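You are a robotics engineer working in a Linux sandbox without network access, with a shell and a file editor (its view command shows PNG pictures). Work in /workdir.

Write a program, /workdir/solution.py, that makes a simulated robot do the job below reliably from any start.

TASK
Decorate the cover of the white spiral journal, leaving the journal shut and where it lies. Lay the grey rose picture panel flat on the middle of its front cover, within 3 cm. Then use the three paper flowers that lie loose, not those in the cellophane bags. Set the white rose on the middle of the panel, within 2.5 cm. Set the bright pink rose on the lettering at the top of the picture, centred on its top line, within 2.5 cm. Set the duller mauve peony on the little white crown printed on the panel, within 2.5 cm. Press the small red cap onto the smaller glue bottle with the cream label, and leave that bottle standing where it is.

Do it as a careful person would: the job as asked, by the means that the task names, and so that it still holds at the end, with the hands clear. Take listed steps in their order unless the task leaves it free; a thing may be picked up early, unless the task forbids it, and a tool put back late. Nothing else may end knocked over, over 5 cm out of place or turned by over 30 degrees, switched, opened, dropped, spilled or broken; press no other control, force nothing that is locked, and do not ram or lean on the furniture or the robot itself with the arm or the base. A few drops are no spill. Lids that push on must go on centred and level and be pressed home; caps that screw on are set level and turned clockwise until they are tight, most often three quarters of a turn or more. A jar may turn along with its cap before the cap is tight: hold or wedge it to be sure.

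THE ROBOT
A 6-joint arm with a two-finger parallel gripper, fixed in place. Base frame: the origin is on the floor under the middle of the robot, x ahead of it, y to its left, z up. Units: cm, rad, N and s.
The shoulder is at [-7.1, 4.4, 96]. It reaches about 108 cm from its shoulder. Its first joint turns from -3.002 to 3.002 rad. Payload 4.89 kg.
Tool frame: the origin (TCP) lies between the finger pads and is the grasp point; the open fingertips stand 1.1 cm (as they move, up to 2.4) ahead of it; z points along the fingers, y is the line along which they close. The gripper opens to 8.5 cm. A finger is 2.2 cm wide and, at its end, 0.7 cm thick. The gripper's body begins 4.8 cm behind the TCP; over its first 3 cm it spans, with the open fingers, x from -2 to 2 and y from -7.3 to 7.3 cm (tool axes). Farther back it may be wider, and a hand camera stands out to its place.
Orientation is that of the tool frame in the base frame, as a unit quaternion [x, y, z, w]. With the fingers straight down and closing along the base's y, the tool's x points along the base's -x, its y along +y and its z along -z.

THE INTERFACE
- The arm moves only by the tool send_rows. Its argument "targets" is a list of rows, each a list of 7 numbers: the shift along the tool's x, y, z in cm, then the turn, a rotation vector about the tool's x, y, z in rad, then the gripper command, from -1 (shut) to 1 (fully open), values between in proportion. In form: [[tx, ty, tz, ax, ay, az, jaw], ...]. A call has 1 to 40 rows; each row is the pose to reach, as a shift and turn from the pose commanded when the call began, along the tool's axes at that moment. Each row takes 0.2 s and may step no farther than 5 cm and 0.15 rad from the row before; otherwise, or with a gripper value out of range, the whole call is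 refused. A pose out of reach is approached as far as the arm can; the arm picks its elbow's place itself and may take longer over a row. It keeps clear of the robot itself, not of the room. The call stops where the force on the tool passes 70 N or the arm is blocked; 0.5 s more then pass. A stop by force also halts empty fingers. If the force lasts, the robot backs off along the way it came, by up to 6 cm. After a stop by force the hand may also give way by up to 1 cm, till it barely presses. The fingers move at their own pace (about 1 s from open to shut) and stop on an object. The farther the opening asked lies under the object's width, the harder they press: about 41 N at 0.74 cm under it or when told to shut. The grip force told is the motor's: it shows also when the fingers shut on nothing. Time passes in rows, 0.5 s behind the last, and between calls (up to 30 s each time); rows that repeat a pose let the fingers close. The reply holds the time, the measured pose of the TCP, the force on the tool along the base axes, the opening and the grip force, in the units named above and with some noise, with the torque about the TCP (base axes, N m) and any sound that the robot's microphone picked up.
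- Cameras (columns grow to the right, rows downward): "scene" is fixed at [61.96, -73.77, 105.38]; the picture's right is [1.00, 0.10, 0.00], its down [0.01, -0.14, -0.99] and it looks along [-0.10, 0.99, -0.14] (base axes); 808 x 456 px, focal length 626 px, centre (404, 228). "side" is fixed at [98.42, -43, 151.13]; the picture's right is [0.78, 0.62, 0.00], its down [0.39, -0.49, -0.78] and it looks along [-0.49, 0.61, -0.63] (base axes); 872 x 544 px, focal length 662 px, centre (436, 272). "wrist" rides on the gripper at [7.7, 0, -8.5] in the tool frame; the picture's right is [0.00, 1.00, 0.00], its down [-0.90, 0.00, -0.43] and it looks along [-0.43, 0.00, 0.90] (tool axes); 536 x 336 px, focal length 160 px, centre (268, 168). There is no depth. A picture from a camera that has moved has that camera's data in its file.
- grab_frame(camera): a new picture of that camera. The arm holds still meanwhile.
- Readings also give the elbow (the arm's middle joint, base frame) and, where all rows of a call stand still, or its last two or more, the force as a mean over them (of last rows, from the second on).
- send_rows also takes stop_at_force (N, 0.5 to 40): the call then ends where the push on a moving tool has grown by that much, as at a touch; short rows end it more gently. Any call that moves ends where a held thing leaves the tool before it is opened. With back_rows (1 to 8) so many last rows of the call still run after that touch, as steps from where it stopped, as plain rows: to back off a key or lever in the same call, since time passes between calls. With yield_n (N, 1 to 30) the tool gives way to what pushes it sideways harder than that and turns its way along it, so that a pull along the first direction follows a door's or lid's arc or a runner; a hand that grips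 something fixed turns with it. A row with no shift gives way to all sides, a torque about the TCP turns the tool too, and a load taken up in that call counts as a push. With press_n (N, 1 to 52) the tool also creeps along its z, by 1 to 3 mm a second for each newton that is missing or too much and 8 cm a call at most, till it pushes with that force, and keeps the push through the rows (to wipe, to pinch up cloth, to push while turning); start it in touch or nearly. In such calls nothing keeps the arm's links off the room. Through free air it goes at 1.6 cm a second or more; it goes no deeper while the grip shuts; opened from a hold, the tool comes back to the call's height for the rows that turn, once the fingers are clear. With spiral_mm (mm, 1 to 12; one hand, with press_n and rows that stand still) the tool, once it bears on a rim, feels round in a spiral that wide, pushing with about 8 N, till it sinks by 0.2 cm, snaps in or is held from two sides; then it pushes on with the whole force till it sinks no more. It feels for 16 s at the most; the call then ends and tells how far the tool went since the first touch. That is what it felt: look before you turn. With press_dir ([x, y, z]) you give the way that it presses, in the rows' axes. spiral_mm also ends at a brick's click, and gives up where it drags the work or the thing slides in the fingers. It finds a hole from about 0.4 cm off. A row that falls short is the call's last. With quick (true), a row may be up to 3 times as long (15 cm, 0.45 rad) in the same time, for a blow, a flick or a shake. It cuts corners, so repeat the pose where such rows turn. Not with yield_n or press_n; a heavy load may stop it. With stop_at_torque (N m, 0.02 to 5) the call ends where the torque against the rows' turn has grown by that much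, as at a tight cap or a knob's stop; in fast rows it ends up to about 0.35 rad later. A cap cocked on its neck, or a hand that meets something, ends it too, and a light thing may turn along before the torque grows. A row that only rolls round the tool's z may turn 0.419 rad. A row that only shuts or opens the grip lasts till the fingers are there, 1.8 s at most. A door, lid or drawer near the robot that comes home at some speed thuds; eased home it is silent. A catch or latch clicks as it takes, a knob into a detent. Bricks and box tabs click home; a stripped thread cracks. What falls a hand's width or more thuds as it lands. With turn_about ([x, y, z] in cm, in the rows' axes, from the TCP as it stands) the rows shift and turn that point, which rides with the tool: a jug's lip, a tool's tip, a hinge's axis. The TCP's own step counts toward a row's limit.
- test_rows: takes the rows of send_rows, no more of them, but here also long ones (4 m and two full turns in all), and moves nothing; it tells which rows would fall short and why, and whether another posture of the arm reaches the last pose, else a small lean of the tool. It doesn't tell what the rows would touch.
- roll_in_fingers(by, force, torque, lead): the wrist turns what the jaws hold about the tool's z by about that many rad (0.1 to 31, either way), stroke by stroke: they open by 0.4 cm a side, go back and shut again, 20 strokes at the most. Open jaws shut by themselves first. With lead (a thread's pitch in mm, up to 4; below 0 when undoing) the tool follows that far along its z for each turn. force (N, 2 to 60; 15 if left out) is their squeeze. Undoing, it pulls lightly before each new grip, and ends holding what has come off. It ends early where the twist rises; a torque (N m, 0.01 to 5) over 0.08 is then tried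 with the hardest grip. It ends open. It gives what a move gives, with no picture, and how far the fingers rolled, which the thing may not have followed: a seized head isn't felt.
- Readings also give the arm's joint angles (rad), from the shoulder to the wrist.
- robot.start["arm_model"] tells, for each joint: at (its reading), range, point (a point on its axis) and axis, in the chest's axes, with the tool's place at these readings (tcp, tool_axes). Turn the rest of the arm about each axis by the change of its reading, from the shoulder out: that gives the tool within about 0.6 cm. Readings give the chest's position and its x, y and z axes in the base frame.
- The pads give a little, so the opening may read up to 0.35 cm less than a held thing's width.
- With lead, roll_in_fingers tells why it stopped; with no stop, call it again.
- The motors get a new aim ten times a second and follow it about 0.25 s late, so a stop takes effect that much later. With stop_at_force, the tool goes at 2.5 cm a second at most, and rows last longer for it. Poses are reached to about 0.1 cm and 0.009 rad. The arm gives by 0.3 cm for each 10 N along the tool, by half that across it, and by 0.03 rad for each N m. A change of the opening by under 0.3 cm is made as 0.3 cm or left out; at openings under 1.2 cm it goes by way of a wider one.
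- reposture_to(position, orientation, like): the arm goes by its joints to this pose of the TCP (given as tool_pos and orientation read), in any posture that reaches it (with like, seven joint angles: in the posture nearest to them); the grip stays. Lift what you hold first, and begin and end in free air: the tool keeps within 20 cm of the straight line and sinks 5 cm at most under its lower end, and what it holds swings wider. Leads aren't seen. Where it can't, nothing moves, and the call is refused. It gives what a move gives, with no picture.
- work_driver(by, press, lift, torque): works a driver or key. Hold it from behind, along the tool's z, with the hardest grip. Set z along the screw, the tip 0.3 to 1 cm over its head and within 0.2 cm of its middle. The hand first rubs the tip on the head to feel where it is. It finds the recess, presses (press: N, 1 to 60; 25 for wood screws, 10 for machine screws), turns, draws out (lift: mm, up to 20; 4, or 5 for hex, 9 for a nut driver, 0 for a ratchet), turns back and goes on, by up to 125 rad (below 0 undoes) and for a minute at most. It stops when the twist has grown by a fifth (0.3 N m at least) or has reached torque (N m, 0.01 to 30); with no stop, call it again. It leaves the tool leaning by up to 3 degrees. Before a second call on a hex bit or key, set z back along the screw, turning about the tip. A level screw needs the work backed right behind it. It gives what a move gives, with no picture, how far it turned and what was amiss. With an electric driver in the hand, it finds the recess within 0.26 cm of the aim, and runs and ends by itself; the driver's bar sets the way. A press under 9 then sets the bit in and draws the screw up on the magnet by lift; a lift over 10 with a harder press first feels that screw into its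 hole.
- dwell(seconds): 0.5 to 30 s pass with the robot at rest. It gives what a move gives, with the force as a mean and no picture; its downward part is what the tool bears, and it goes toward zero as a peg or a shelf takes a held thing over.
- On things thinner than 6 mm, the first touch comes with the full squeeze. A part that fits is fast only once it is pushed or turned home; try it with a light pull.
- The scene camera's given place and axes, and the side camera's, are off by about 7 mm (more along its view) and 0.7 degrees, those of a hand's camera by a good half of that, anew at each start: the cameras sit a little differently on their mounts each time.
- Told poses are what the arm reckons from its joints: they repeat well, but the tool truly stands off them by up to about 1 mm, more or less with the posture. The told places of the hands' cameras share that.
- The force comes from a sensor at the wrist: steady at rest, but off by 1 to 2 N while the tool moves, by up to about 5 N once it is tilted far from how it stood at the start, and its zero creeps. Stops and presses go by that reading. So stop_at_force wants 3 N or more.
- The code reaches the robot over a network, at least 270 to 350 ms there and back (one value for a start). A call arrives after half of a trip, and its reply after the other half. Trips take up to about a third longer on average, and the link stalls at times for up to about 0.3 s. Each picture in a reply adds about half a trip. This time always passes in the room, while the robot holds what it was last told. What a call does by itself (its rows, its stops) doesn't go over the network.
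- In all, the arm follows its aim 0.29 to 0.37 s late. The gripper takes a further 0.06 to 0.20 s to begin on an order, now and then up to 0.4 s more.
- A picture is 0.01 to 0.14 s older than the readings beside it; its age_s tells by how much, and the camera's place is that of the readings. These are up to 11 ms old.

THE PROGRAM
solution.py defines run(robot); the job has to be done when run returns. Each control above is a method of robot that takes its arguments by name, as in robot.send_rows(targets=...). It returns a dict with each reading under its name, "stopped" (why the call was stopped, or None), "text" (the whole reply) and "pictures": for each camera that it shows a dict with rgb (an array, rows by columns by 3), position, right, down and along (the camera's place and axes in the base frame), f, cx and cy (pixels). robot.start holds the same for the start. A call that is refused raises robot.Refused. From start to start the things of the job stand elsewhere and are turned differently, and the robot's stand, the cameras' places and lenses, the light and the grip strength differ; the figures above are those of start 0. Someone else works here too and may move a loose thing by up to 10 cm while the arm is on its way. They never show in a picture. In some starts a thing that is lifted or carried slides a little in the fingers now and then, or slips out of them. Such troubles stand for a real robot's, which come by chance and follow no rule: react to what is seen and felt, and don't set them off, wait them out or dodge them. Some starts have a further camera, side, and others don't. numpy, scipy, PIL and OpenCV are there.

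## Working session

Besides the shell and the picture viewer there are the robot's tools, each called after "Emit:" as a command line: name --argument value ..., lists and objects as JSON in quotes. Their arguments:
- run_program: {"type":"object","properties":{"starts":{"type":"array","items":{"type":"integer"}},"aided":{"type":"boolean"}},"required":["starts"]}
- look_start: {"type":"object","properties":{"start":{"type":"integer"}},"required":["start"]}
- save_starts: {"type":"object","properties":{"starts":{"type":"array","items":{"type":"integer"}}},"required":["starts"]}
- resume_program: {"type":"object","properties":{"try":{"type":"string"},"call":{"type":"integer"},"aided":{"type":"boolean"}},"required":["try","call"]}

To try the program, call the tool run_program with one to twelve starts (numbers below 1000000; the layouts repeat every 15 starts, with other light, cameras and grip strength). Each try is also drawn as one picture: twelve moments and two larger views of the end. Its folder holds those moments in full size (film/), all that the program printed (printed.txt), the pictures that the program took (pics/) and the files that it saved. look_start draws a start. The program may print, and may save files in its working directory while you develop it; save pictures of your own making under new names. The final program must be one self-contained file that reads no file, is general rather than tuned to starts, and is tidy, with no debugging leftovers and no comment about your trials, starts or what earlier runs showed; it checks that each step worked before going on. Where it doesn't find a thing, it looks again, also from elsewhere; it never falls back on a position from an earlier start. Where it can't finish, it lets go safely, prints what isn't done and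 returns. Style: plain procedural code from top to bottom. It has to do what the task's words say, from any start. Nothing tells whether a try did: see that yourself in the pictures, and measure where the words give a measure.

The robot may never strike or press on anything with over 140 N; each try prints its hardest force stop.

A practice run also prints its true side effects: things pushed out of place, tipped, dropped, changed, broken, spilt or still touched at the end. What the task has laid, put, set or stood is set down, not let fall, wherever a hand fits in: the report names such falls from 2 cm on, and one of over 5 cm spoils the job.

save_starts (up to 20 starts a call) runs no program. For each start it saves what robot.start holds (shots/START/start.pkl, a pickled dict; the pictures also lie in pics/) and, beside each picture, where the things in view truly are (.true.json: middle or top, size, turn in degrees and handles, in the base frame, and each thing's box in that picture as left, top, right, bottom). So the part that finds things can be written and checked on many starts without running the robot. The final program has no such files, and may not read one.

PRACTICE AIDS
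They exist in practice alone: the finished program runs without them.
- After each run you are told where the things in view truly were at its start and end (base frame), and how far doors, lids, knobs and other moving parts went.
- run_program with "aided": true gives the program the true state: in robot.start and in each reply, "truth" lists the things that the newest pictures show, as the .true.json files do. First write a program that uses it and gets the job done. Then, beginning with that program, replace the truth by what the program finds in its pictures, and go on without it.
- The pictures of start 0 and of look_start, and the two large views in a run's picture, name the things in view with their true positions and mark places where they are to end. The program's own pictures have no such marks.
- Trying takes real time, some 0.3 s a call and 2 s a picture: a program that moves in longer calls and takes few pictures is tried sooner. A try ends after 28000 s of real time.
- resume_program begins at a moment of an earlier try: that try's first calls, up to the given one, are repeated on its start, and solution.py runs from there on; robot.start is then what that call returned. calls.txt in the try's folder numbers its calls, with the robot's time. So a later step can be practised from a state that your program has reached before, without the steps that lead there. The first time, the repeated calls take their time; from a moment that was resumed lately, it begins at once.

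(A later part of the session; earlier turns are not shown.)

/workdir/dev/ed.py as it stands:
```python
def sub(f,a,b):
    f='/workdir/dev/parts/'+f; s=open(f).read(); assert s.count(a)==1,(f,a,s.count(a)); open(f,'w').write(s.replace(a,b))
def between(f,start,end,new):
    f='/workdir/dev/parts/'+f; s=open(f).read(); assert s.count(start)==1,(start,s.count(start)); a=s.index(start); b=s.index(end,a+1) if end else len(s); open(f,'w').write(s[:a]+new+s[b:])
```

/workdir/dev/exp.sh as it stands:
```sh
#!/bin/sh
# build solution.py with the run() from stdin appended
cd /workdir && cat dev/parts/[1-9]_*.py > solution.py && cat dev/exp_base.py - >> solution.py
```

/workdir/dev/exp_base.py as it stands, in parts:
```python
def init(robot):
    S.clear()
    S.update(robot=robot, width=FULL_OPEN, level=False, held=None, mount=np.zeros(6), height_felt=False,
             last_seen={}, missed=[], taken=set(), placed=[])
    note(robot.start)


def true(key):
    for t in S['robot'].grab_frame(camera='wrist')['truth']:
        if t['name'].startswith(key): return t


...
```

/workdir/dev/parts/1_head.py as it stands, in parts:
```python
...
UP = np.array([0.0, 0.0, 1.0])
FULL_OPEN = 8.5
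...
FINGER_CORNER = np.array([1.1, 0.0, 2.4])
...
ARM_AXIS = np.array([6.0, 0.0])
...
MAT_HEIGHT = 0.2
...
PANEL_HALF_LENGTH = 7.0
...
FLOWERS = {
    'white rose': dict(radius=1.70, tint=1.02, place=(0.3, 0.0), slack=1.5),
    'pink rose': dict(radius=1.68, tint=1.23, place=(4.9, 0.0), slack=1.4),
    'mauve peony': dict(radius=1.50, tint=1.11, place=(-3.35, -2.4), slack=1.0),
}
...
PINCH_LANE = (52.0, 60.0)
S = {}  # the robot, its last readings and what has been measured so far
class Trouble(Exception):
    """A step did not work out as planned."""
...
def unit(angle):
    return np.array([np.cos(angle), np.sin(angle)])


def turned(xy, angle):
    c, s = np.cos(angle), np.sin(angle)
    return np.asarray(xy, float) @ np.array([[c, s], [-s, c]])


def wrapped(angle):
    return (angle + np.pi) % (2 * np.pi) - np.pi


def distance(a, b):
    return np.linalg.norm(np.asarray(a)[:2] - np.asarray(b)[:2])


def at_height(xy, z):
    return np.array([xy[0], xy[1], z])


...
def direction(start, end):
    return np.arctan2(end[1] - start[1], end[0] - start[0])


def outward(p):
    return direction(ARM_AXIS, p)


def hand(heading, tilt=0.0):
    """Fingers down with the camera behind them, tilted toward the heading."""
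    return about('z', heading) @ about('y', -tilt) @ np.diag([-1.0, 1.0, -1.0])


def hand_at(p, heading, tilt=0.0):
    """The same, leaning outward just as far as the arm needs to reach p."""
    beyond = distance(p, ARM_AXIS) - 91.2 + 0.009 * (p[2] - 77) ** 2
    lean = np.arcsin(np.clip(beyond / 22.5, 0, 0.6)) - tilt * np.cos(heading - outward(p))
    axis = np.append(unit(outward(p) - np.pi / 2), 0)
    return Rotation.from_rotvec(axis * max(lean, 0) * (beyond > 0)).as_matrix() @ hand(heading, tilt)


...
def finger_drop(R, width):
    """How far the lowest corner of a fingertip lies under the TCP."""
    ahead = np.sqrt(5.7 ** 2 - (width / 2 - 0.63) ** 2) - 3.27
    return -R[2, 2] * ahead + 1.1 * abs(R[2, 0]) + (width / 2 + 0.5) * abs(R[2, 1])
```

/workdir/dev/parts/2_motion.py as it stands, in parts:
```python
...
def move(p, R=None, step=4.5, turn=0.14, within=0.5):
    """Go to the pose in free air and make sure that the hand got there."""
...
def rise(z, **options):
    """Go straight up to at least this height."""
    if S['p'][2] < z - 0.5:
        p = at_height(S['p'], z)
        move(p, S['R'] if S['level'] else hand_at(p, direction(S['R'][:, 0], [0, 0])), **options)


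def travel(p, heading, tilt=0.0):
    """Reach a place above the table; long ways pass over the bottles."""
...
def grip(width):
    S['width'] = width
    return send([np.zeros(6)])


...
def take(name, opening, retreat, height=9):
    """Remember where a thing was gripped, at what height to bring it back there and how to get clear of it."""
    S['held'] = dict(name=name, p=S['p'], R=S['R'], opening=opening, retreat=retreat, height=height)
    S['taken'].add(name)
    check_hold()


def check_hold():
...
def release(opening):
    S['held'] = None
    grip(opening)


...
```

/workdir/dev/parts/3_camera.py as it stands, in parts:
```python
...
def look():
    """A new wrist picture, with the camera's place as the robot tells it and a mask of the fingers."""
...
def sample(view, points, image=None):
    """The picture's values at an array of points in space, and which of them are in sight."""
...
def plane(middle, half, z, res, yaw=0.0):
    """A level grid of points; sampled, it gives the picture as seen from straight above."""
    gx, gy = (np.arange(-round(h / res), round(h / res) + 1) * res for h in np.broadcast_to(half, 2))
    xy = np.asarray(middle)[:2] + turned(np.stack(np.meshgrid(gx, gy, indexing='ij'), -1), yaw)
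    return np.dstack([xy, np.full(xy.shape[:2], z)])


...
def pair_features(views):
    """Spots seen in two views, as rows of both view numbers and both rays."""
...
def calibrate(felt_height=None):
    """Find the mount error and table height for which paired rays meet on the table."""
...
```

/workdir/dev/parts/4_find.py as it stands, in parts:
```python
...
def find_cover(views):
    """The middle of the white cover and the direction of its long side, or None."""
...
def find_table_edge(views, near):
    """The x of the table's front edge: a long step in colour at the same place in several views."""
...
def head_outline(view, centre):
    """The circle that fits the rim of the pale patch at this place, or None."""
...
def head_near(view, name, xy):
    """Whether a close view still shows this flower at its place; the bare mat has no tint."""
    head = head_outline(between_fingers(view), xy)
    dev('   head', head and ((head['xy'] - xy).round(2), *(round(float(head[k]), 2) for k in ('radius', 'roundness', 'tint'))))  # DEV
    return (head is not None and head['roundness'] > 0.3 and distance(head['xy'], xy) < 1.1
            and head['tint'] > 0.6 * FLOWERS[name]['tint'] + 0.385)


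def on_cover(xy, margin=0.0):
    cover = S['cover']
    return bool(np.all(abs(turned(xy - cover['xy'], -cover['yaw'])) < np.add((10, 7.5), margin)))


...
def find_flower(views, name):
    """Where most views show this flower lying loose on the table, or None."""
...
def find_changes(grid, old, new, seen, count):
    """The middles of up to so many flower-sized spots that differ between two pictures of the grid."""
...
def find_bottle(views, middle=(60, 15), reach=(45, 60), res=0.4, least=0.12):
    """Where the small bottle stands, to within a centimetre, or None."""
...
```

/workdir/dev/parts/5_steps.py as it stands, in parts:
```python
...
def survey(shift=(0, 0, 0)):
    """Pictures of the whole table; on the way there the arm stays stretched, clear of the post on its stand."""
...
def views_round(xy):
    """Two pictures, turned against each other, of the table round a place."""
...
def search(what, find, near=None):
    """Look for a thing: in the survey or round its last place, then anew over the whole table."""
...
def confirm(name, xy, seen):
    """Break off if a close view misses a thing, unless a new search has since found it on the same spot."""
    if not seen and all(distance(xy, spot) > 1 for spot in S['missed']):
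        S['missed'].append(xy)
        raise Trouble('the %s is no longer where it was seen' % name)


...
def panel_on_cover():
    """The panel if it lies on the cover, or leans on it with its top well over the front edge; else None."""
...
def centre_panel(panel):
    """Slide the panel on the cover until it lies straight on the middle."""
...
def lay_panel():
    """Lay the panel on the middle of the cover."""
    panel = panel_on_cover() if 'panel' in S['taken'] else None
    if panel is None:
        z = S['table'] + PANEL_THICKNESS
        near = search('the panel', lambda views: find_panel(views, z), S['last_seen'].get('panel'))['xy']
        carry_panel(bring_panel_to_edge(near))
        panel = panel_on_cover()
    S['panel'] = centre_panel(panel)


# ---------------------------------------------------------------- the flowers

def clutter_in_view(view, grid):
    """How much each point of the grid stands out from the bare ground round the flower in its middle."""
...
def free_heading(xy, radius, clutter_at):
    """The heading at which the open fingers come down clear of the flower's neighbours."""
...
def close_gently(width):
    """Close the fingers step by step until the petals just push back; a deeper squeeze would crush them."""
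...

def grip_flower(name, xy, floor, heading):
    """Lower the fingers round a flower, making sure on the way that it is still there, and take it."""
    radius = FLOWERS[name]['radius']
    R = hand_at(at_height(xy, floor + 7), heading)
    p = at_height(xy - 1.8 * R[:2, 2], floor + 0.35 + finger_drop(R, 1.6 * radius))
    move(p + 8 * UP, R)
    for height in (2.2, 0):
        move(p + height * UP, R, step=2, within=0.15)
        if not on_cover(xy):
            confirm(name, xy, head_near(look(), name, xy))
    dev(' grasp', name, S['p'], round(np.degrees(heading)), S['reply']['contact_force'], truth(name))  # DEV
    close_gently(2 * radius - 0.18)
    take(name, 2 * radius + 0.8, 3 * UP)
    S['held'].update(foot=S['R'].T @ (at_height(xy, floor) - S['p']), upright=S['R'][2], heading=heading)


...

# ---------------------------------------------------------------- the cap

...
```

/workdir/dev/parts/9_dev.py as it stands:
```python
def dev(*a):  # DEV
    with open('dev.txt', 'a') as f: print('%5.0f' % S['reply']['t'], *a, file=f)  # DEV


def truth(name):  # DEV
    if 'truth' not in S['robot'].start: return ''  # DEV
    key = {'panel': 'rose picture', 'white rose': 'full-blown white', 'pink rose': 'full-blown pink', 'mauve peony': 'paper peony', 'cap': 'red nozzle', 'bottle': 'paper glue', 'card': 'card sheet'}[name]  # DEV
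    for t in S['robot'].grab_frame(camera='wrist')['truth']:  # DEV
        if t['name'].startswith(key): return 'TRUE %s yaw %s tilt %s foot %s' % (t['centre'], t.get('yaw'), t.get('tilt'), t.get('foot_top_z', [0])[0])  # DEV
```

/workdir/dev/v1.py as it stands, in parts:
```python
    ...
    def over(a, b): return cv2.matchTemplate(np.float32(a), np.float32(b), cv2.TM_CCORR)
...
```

```bash
cd /workdir/dev; python3 - <<'E'
from ed import *
between('5_steps.py','def grip_flower(name, xy, floor, heading):','# ---------------------------------------------------------------- the cap','''def take_flower(name, xy, floor):
    """Close the fingers round the flower and note how it sits between them."""
    radius = FLOWERS[name]['radius']
    dev(' grasp', name, S['p'], S['reply']['contact_force'], truth(name))  # DEV
    close_gently(2 * radius - 0.18)
    take(name, 2 * radius + 0.8, 3 * UP)
    S['held']['foot'] = S['R'].T @ (at_height(xy, floor) - S['p'])


def grip_flower(name, xy, floor, heading):
    """Lower the fingers round a flower, making sure on the way that it is still there, and take it."""
    R = hand_at(at_height(xy, floor + 7), heading)
    p = at_height(xy - 1.8 * R[:2, 2], floor + 0.35 + finger_drop(R, 1.6 * FLOWERS[name]['radius']))
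    move(p + 8 * UP, R)
    for height in (2.2, 0):
        move(p + height * UP, R, step=2, within=0.15)
        if not on_cover(xy):
            confirm(name, xy, head_near(look(), name, xy))
    take_flower(name, xy, floor)


def pick_from_table(name):
    """Take up a flower that lies on the table; tell whether it lay face down."""
    radius, floor = FLOWERS[name]['radius'], S['table'] + MAT_HEIGHT
    xy = S['last_seen'][name] = search('the ' + name, lambda views: find_flower(views, name), S['last_seen'].get(name))
    grip(2 * radius + 1.5)
    travel(at_height(xy + 4 * unit(outward(xy)), floor + 15), outward(xy))
    view = look()
    confirm(name, xy, head_near(view, name, xy))
    grip_flower(name, xy, floor, free_heading(xy, radius, lambda grid: clutter_in_view(view, grid)))
    return face_down(view, xy, floor)


def pick_from_cover(name, spots):
    """Take up a flower that lies wrongly on the cover; tell whether it lay face down."""
    xy, radius, floor = spots[name], FLOWERS[name]['radius'], S['panel']['z']

    def neighbours(grid):
        near = [np.linalg.norm(grid[..., :2] - spots[other], axis=2) < 1.9 for other in spots if other != name]
        return np.any([np.zeros(grid.shape[:2]), *near], 0)

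    heading = free_heading(xy, radius, neighbours)
    grip(2 * radius + 1.9)
    travel(at_height(xy, floor + 11), heading)
    grip_flower(name, xy, floor, heading)
    return face_down(S['cover_view'], xy, floor)


def set_flower(name, goal, floor):
    """Carry the flower just high enough to clear the others and open the fingers close above its place."""
    held, high = S['held'], S['panel']['z'] + 5.2
    play = 0.5 if distance(goal, ARM_AXIS) < 90 else 0
    heading = outward(goal) + np.clip(wrapped(direction(held['R'][:, 0], [0, 0]) - outward(goal)), -play, play)
    R = hand_at(at_height(goal, floor + 5), heading)
    lean = np.linalg.norm((R @ held['R'][2])[:2])
    p = at_height(goal, floor + 0.35 + FLOWERS[name]['radius'] * lean) - R @ held['foot']
    p[2] = max(p[2], floor + 0.3 + finger_drop(R, S['width']))
    for target, turn, step in ((at_height(S['p'], high), S['R'], 2), (at_height(p, high + 0.5), R, 3), (p, R, 1)):
        move(target, turn, step, within=0.2)
        check_hold()
    release(held['opening'])
    move(S['p'] + 3 * UP, step=1.5)


def turn_flower_over(name):
    """Set the flower on the bare table, grip it anew with a leaning hand and swing the hand far over."""
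    xy = np.array([S['edge'] + 12, PINCH_LANE[0]])
    set_flower(name, xy, S['table'])
    heading = outward(xy) + np.pi / 2
    before, after = (hand(heading, np.radians(tilt)) for tilt in (45, -76))
    p = at_height(xy, S['table'] + 0.3) - before @ FINGER_CORNER
    grip(2 * FLOWERS[name]['radius'] + 1.5)
    move(p + 7 * UP, before)
    move(p, before, step=2, within=0.15)
    take_flower(name, xy, S['table'])
    S['held']['height'] = 4
    p = at_height(xy - 2 * after[:2, 2], S['table'] + 2.3)
    for target, turn in ((S['p'] + 1.5 * UP, before), (p + UP, after), (p, after)):
        move(target, turn, step=1, within=0.15)
        check_hold()
    release(6)
    dev(' turned', truth(name))  # DEV
    move(S['p'] + 7 * UP, step=2)
    move(S['p'], hand(heading))


def flowers_on_cover():
    """Where the flowers that have been taken up lie on the cover now, by name."""
    panel = panel_on_cover()
    if panel is None or distance(panel['xy'], S['panel']['xy']) > 0.5:
        S['panel'] = centre_panel(panel)
    (bare_view, then), now = S['bare_panel'], S['panel']
    grid = plane(S['cover']['xy'], (9.7, 7.2), S['cover']['z'] + 0.8, 0.1, S['cover']['yaw'])
    source, covered = grid.copy(), on_panel(grid, now)
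    source[covered, :2] = then['xy'] + turned(grid[covered, :2] - now['xy'], then['yaw'] - now['yaw'])
    old, seen = sample(bare_view, source)
    names = [name for name in FLOWERS if name in S['taken']]
    spots = find_changes(grid, old, sample(S['cover_view'], grid)[0], seen & (covered | ~on_panel(grid, then)),
                         len(names))
    misses = np.reshape([np.sqrt(distance(spot, goal_of(name))) for name in names for spot in spots], (len(names), -1))
    return {names[i]: spots[j] for i, j in zip(*optimize.linear_sum_assignment(misses))}


def goal_of(name):
    return S['panel']['xy'] + turned(FLOWERS[name]['place'], S['panel']['yaw'])


def place_flower(name):
    """Set a flower face up on its place on the panel, unless it is seen to lie there."""
    for _ in range(4):
        spots = flowers_on_cover() if name in S['taken'] else {}
        dev(' goal', name, goal_of(name).round(2), spots, truth(name))  # DEV
        if (name in spots and distance(spots[name], goal_of(name)) < FLOWERS[name]['slack']
                and not face_down(S['cover_view'], spots[name], S['panel']['z'])):
            return
        if pick_from_cover(name, spots) if name in spots else pick_from_table(name):
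            turn_flower_over(name)
        else:
            set_flower(name, goal_of(name), S['panel']['z'])
    raise Trouble('the %s has not been seen on its place' % name)


''')
sub('5_steps.py',"    S['panel'] = centre_panel(panel)\n\n\n# ----","    S['panel'] = centre_panel(panel)\n    S['bare_panel'] = S['cover_view'], S['panel']\n\n\n# ----")
sub('4_find.py','def on_cover(xy, margin=0.0):','''def face_down(view, xy, floor):
    """Whether the flower at this place shows its green underside."""
    red, green, blue = np.median(sample(view, plane(xy, 0.5, floor + 1.6, 0.1))[0], (0, 1))
    return green > red and green > 1.3 * blue


def on_panel(points, panel):
    return np.all(abs(turned(points[..., :2] - panel['xy'], -panel['yaw'])) < (PANEL_HALF_LENGTH + 0.6, 5.8), -1)


def on_cover(xy, margin=0.0):''')
E
cat > exp_flip.py <<'E'
KEYS = {'white rose': 'full-blown white', 'pink rose': 'full-blown pink', 'mauve peony': 'paper peony'}
def head_xy(name):
    t = true(KEYS[name]); xy = np.array(t['centre'][:2])
    if name == 'mauve peony':
        h = head_outline(look(), xy + 1.9 * unit(np.radians(t['yaw'] + 180))) or head_outline(look(), xy + 1.9 * unit(np.radians(t['yaw'])))
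        xy = h['xy']
    return xy, t
def run(robot):
    init(robot); grip(FULL_OPEN)
    S['survey'] = survey(); S['table'] = 75.0; S['pairs'] = pair_features(S['survey']); calibrate(75.0)
    S['edge'] = find_table_edge(S['survey'], (50, 50)); S['bottle'] = find_bottle(S['survey'])
    S['cover'] = find_cover(S['survey']); S['panel'] = dict(z=77.1)
    globals()['confirm'] = lambda *a: None
    globals()['PINCH_LANE'] = (42.0, 60.0)
    for k, name in enumerate(FLOWERS):
        try:
            pick_from_table(name)
            for trial in range(4):
                turn_flower_over(name)
                views_round(S['last_seen'][name]); grip(2 * FLOWERS[name]['radius'] + 1.5)
                travel(at_height(S['last_seen'][name] + 4 * unit(outward(S['last_seen'][name])), 90), outward(S['last_seen'][name]))
                xy, t = head_xy(name); v = look()
                dev('==', name, xy.round(1), t.get('tilt'), t['centre'], face_down(v, xy, 75), np.median(sample(v, plane(xy, 0.5, 76.6, 0.1))[0], (0, 1)))
                grip_flower(name, xy, 75.0, outward(xy) + np.pi / 2 * (trial % 2))
            set_flower(name, np.array([S['edge'] + 38 + 6 * k, 25]), 75.2)
        except Trouble as t:
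            dev('== TROUBLE', t); S['held'] = None; rise(95); move(S['p'], hand(outward(S['p']))); break
E
sh exp.sh < exp_flip.py
```

```text
(no output)
```

Emit:
run_program --starts '[2006,2009]' --aided true

```text
start 2006: the program ran to its end; ended at 132 s after 80 calls; force stops 1, the hardest at 87 N; side effects: rose white is still touched; rose white doesn't lie flat; picture: runs/070_start2006/film.png
truly, at the start (base frame, cm): rose picture panel middle [37.3, 57.2, 75.1], turned -90.0 degrees; front of the white journal top [91.0, 26.2, 77.0], turned -90.0 degrees; full-blown white paper rose middle [77.9, 42.5, 76.0], turned -90.0 degrees; full-blown pink paper rose middle [78.7, 45.8, 76.0], turned -90.0 degrees; back of the picture panel, along its top edge top [42.7, 57.2, 75.0], turned 90.0 degrees; paper peony middle [61.3, 42.4, 76.0], turned -90.0 degrees; lower right corner of the picture panel top [33.7, 54.4, 75.1], turned -90.0 degrees; paper glue bottle middle [40.3, 7.2, 80.6], turned 61.0 degrees; white card offcut middle [52.5, 63.0, 75.0], its own corners [[52.2, 68.0, 75.0], [51.5, 58.1, 75.0], [52.9, 58.0, 75.0], [53.6, 67.9, 75.0]], 100% lying open; black card offcut middle [56.5, 62.0, 75.0], its own corners [[54.5, 67.1, 75.0], [56.8, 56.5, 75.0], [58.5, 56.9, 75.0], [56.3, 67.5, 75.0]], 100% lying open
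truly, at the end (base frame, cm): rose picture panel middle [37.3, 57.2, 75.1], turned -90.0 degrees; front of the white journal top [91.0, 26.2, 77.0], turned -90.0 degrees; full-blown white paper rose middle [32.8, 42.2, 93.0], turned 174.0 degrees; full-blown pink paper rose middle [78.7, 45.8, 76.0], turned -90.0 degrees; back of the picture panel, along its top edge top [42.7, 57.2, 75.0], turned 90.0 degrees; paper peony middle [61.3, 42.4, 76.0], turned -90.0 degrees; lower right corner of the picture panel top [33.7, 54.4, 75.1], turned -90.0 degrees; paper glue bottle middle [40.3, 7.2, 80.6], turned 61.0 degrees; white card offcut middle [52.5, 63.0, 75.0], its own corners [[52.2, 68.0, 75.0], [51.5, 58.1, 75.0], [52.9, 58.0, 75.0], [53.6, 67.9, 75.0]], 100% lying open; black card offcut middle [56.5, 62.0, 75.0], its own corners [[54.5, 67.1, 75.0], [56.8, 56.5, 75.0], [58.5, 56.9, 75.0], [56.3, 67.5, 75.0]], 100% lying open; card sheet middle [65.9, 26.1, 75.2], its own corners [[51.7, 36.8, 75.2], [52.2, 14.8, 75.2], [80.2, 15.4, 75.2], [79.6, 37.4, 75.2]], 100% lying open
truly, parts that move: white journal cover turns from 0 (shut) to 180 (open) degrees: -0 at the start, -0 to -0 on the way, -0 at the end; first chipboard page of the white journal turns from 0 (shut) to 180 (open) degrees: -0 at the start, -0 to -0 on the way, -0 at the end; second chipboard page of the white journal turns from 0 (shut) to 180 (open) degrees: -0 at the start, -0 to -0 on the way, -0 at the end; third chipboard page of the white journal turns from 0 (shut) to 180 (open) degrees: -0 at the start, -0 to -0 on the way, -0 at the end; fourth chipboard page of the white journal turns from 0 (shut) to 180 (open) degrees: -0 at the start, -0 to -0 on the way, -0 at the end; fifth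 chipboard page of the white journal turns from 0 (shut) to 180 (open) degrees: -0 at the start, -0 to -0 on the way, -0 at the end; sixth chipboard page of the white journal turns from 0 (shut) to 180 (open) degrees: -0 at the start, -0 to -0 on the way, -0 at the end

start 2009: the program ran to its end; ended at 130 s after 81 calls; force stops 1, the hardest at 90 N; side effects: rose white is still touched; rose white doesn't lie flat; picture: runs/070_start2009/film.png
truly, at the start (base frame, cm): rose picture panel middle [38.9, 59.9, 75.1], turned -90.0 degrees; front of the white journal top [96.0, 26.2, 77.0], turned -90.0 degrees; full-blown white paper rose middle [82.9, 42.5, 76.0], turned -90.0 degrees; full-blown pink paper rose middle [83.7, 45.8, 76.0], turned -90.0 degrees; back of the picture panel, along its top edge top [44.3, 59.9, 75.0], turned 90.0 degrees; paper peony middle [67.1, 44.8, 76.0], turned -90.0 degrees; lower right corner of the picture panel top [35.3, 57.1, 75.1], turned -90.0 degrees; paper glue bottle middle [40.9, 17.5, 80.6], turned 85.0 degrees; red nozzle cap middle [49.0, 0.0, 76.4], turned -90.0 degrees; tacky glue bottle middle [72.0, -23.0, 81.5], turned 85.0 degrees; small pale pink paper rose middle [71.6, -0.1, 75.9], turned 89.0 degrees; ivory paper rosebud middle [70.6, 2.4, 75.7], turned -12.0 degrees; lamp shade middle [94.2, -16.5, 106.4], turned to 0.0 degrees (shut -35.0, open 20.0); small pale pink paper rose middle [72.8, 2.8, 75.9], turned -120.0 degrees; small pale pink paper rose middle [75.0, -1.2, 75.9], turned 96.0 degrees; small pale pink paper rose middle [74.6, 3.8, 76.4], turned 119.0 degrees
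truly, at the end (base frame, cm): rose picture panel middle [38.9, 59.9, 75.1], turned -90.0 degrees; front of the white journal top [96.0, 26.2, 77.0], turned -90.0 degrees; full-blown white paper rose middle [37.8, 42.2, 93.0], turned 175.0 degrees; full-blown pink paper rose middle [83.7, 45.8, 76.0], turned -90.0 degrees; back of the picture panel, along its top edge top [44.3, 59.9, 75.0], turned 90.0 degrees; paper peony middle [67.1, 44.8, 76.0], turned -90.0 degrees; lower right corner of the picture panel top [35.3, 57.1, 75.1], turned -90.0 degrees; paper glue bottle middle [40.9, 17.5, 80.6], turned 85.0 degrees; white card offcut middle [57.5, 63.0, 75.0], its own corners [[57.2, 68.0, 75.0], [56.5, 58.1, 75.0], [57.8, 58.0, 75.0], [58.5, 67.9, 75.0]], 100% lying open; black card offcut middle [61.5, 62.0, 75.0], its own corners [[59.5, 67.1, 75.0], [61.7, 56.5, 75.0], [63.5, 56.9, 75.0], [61.3, 67.5, 75.0]], 100% lying open; card sheet middle [70.9, 26.1, 75.2], its own corners [[56.6, 36.8, 75.2], [57.2, 14.8, 75.2], [85.2, 15.5, 75.2], [84.6, 37.5, 75.2]], 100% lying open
truly, parts that move: lamp shade turns from -35 (shut) to 20 (open) degrees: 0 at the start, 0 to 0 on the way, 0 at the end; white journal cover turns from 0 (shut) to 180 (open) degrees: -0 at the start, -0 to -0 on the way, -0 at the end; first chipboard page of the white journal turns from 0 (shut) to 180 (open) degrees: -0 at the start, -0 to -0 on the way, -0 at the end; second chipboard page of the white journal turns from 0 (shut) to 180 (open) degrees: -0 at the start, -0 to -0 on the way, -0 at the end; third chipboard page of the white journal turns from 0 (shut) to 180 (open) degrees: -0 at the start, -0 to -0 on the way, -0 at the end
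```

```bash
cd /workdir/runs; for r in $(ls | tail -2); do echo $r; grep -E "==|STOP|LOST" $r/dev.txt | cut -c1-150; done
```

```text
070_start2006
  125 STOP [33.25 42.82 77.81] 2.89 1.4 stopped in row 1: the force on the tool passed its limit at 87 N (the readings are from after the stop); the c
  125 == TROUBLE the hand was stopped: stopped in row 1: the force on the tool passed its limit at 87 N (the readings are from after the stop); the co
070_start2009
  122 STOP [38.27 42.95 77.72] 2.72 0.9 stopped in row 1: the force on the tool passed its limit at 90 N (the readings are from after the stop); the c
  122 == TROUBLE the hand was stopped: stopped in row 1: the force on the tool passed its limit at 90 N (the readings are from after the stop); the co
```

```bash
cd /workdir; wc -l dev/parts/*; cat dev/parts/1_head.py dev/parts/2_motion.py
```

```text
  118 dev/parts/1_head.py
  138 dev/parts/2_motion.py
  113 dev/parts/3_camera.py
  325 dev/parts/4_find.py
  612 dev/parts/5_steps.py
   11 dev/parts/9_dev.py
 1317 total
"""Decorate the white journal with the picture panel and three paper flowers, then cap the glue.

Everything is found with the wrist camera, which is first calibrated against the table top.
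Lengths are in cm in the base frame; angles are in rad.
"""
import cv2
import numpy as np
from scipy import ndimage, optimize
from scipy.spatial.transform import Rotation

UP = np.array([0.0, 0.0, 1.0])
FULL_OPEN = 8.5
GRIP_STEP = 0.32
FINGER_CORNER = np.array([1.1, 0.0, 2.4])
WRIST_ROLL = 2.5
ARM_AXIS = np.array([6.0, 0.0])

# Sizes of the things; heights count from the table top.
MAT_HEIGHT = 0.2
COVER_HEIGHT = 2.0
PANEL_THICKNESS = 0.1
PANEL_HALF_LENGTH = 7.0
OVERHANG = 4.5
BARE_STRIP = 24.0
LONG_SLIDE = 16.0
SHORT_SLIDE = 6.0
CAP_HEIGHT = 2.8
CAP_PINCH = 1.05
CAP_LYING_TILT = np.radians(96.5)
CAP_ROOM = 19.0
NOZZLE_HEIGHT = 11.3
CAPPED_HEIGHT = 12.1

# Radius of the head, tint (red and blue over green), place on the panel (up, left) and the miss allowed there.
FLOWERS = {
    'white rose': dict(radius=1.70, tint=1.02, place=(0.3, 0.0), slack=1.5),
    'pink rose': dict(radius=1.68, tint=1.23, place=(4.9, 0.0), slack=1.4),
    'mauve peony': dict(radius=1.50, tint=1.11, place=(-3.35, -2.4), slack=1.0),
}

# Hand places that take in the whole table: x, y, z, heading and tilt in degrees.
SURVEY = [(38, 0, 110, 0, 0), (52, 5, 108, -70, 0), (56, 15, 108, 10, 15), (42, 48, 108, 0, -5),
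          (52, 42, 103, 110, 0), (72, 38, 100, -55, 0), (80, 40, 98, 25, 10), (84, 20, 100, 10, 26)]

# The two arm postures: fingers down, and wrist flipped for a level pinch.
DOWN_JOINTS = [0.2, 0.1, 0.0, 1.7, 1.8, 1.57, 0.2]
LEVEL_JOINTS = [0.6, 0.3, 0.0, 1.6, -0.1, -0.85, -1.9]
DOWN_STATION = np.array([55.0, 22.0, 105.0])
LEVEL_STATION = np.array([40.0, 58.0, 108.0])
PINCH_HEADING = np.radians(35)
PINCH_LANE = (52.0, 60.0)

S = {}  # the robot, its last readings and what has been measured so far


class Trouble(Exception):
    """A step did not work out as planned."""


# ---------------------------------------------------------------- geometry

def unit(angle):
    return np.array([np.cos(angle), np.sin(angle)])


def turned(xy, angle):
    c, s = np.cos(angle), np.sin(angle)
    return np.asarray(xy, float) @ np.array([[c, s], [-s, c]])


def wrapped(angle):
    return (angle + np.pi) % (2 * np.pi) - np.pi


def distance(a, b):
    return np.linalg.norm(np.asarray(a)[:2] - np.asarray(b)[:2])


def at_height(xy, z):
    return np.array([xy[0], xy[1], z])


def about(axis, angle):
    return Rotation.from_euler(axis, angle).as_matrix()


def direction(start, end):
    return np.arctan2(end[1] - start[1], end[0] - start[0])


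def outward(p):
    return direction(ARM_AXIS, p)


def hand(heading, tilt=0.0):
    """Fingers down with the camera behind them, tilted toward the heading."""
    return about('z', heading) @ about('y', -tilt) @ np.diag([-1.0, 1.0, -1.0])


def hand_at(p, heading, tilt=0.0):
    """The same, leaning outward just as far as the arm needs to reach p."""
    beyond = distance(p, ARM_AXIS) - 91.2 + 0.009 * (p[2] - 77) ** 2
    lean = np.arcsin(np.clip(beyond / 22.5, 0, 0.6)) - tilt * np.cos(heading - outward(p))
    axis = np.append(unit(outward(p) - np.pi / 2), 0)
    return Rotation.from_rotvec(axis * max(lean, 0) * (beyond > 0)).as_matrix() @ hand(heading, tilt)


def level_hand(heading, tilt=np.pi / 2):
    """Fingers pointing along the heading, one above the other."""
    return hand(heading, tilt) @ about('z', np.pi / 2)


def finger_drop(R, width):
    """How far the lowest corner of a fingertip lies under the TCP."""
    ahead = np.sqrt(5.7 ** 2 - (width / 2 - 0.63) ** 2) - 3.27
    return -R[2, 2] * ahead + 1.1 * abs(R[2, 0]) + (width / 2 + 0.5) * abs(R[2, 1])


# ---------------------------------------------------------------- motion

def note(reply):
    S['reply'] = reply
    S['p'] = np.array(reply['tool_pos'], float)
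    S['R'] = Rotation.from_quat(reply['orientation']).as_matrix()
    return reply


def send(rows, **options):
    jaw = 2 * S['width'] / FULL_OPEN - 1
    targets = [[float(v) for v in (*row, jaw)] for row in rows]
    return note(S['robot'].send_rows(targets=targets, **options))


def remaining(p, R):
    """Shift and turn from the present pose to (p, R), along the tool's axes."""
    return S['R'].T @ (p - S['p']), Rotation.from_matrix(S['R'].T @ R).as_rotvec()


def stroke(p, R=None, step=4.5, turn=0.14, **options):
    """One call along the straight line toward the pose."""
    shift, spin = remaining(p, S['R'] if R is None else R)
    n = int(max(np.linalg.norm(shift) / step, np.linalg.norm(spin) / turn)) + 1
    return send([np.r_[shift, spin] * k / n for k in range(1, min(n, 40) + 1)], **options)


def move(p, R=None, step=4.5, turn=0.14, within=0.5):
    """Go to the pose in free air and make sure that the hand got there."""
    R = S['R'] if R is None else R
    for _ in range(4):
        stopped = stroke(p, R, step, turn)['stopped'] or ''
        if stopped: dev('STOP', S['p'], S['reply']['gripper_width'], S['reply']['grip_force'], stopped)  # DEV
        if stopped and 'left the tool' not in stopped:
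            raise Trouble('the hand was stopped: ' + stopped)
        if stopped and S['held']:
            check_hold()
        miss, twist = (np.linalg.norm(v) for v in remaining(p, R))
        if miss < within and twist < 0.03:
            return
    if miss > 0.6 or twist > 0.05:
        raise Trouble('the hand cannot reach %s' % np.round(p, 1))


def fly(p, heading, tilt=0.0, **options):
    """Move with the fingers down, turning the way round that the wrist can."""
    now = wrapped(direction(S['R'][:, 0], [0, 0]) - outward(S['p']))
    then = wrapped(heading - outward(p))
    if abs(then - now) > 2.3:
        half = (S['p'] + p) / 2
        move(half, hand_at(half, outward(half) + (now + then) / 2), **options)
    move(p, hand_at(p, heading, tilt), **options)


def rise(z, **options):
    """Go straight up to at least this height."""
    if S['p'][2] < z - 0.5:
        p = at_height(S['p'], z)
        move(p, S['R'] if S['level'] else hand_at(p, direction(S['R'][:, 0], [0, 0])), **options)


def travel(p, heading, tilt=0.0):
    """Reach a place above the table; long ways pass over the bottles."""
    safe, far = S['table'] + 19, distance(p, S['p']) > 4
    rise(safe if far else min(safe, p[2]))
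    if far and p[2] < safe - 0.5:
        fly(at_height(p, safe), heading, tilt)
    fly(p, heading, tilt)


def grip(width):
    S['width'] = width
    return send([np.zeros(6)])


def settled():
    return send([np.zeros(6)] * 2)


def pushes_back(force=0.35):
    """Whether the grip force passes this level in one of a few readings."""
    return any(settled()['grip_force'] > force for _ in range(6))


def holding():
    """Whether something is between the fingers; a soft hold that has gone slack is tightened once."""
    if S['width'] == 0:
        return settled()['gripper_width'] > PANEL_THICKNESS / 2
    if pushes_back():
        return True
    dev('   tighten')  # DEV
    grip(S['width'] - GRIP_STEP)
    return pushes_back()


def take(name, opening, retreat, height=9):
    """Remember where a thing was gripped, at what height to bring it back there and how to get clear of it."""
    S['held'] = dict(name=name, p=S['p'], R=S['R'], opening=opening, retreat=retreat, height=height)
    S['taken'].add(name)
    check_hold()


def check_hold():
    name = S['held']['name']
    S['last_seen'][name] = (S['p'] + 2.4 * S['R'][:, 2])[:2]
    if not holding():
        dev('   LOST', name, S['p'], S['reply']['gripper_width'], S['reply']['grip_force'], truth(name))  # DEV
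        raise Trouble('the %s is not in the fingers' % name)
    dev('   hold', name, S['p'], S['reply']['gripper_width'], S['reply']['grip_force'], truth(name))  # DEV


def release(opening):
    S['held'] = None
    grip(opening)


def touch_down(depth, force=3):
    """Sink until the hand feels something; tell whether it did."""
    return 'force' in (stroke(S['p'] - depth * UP, step=0.5, stop_at_force=force)['stopped'] or '')


def change_posture(level):
    """Flip the wrist between the fingers-down posture and the one for a level pinch."""
    if S['level'] == level:
        return
    stations = {False: (DOWN_STATION, hand(0), DOWN_JOINTS),
                True: (LEVEL_STATION, level_hand(np.radians(80), np.radians(70)), LEVEL_JOINTS)}
    rise(S['table'] + 19)
    if level:
        fly(DOWN_STATION, 0)
    else:
        move(*stations[True][:2])
    p, R, joints = stations[level]
    note(S['robot'].reposture_to(position=p.tolist(), orientation=Rotation.from_matrix(R).as_quat().tolist(),
                                 like=joints))
    S['level'] = level
```

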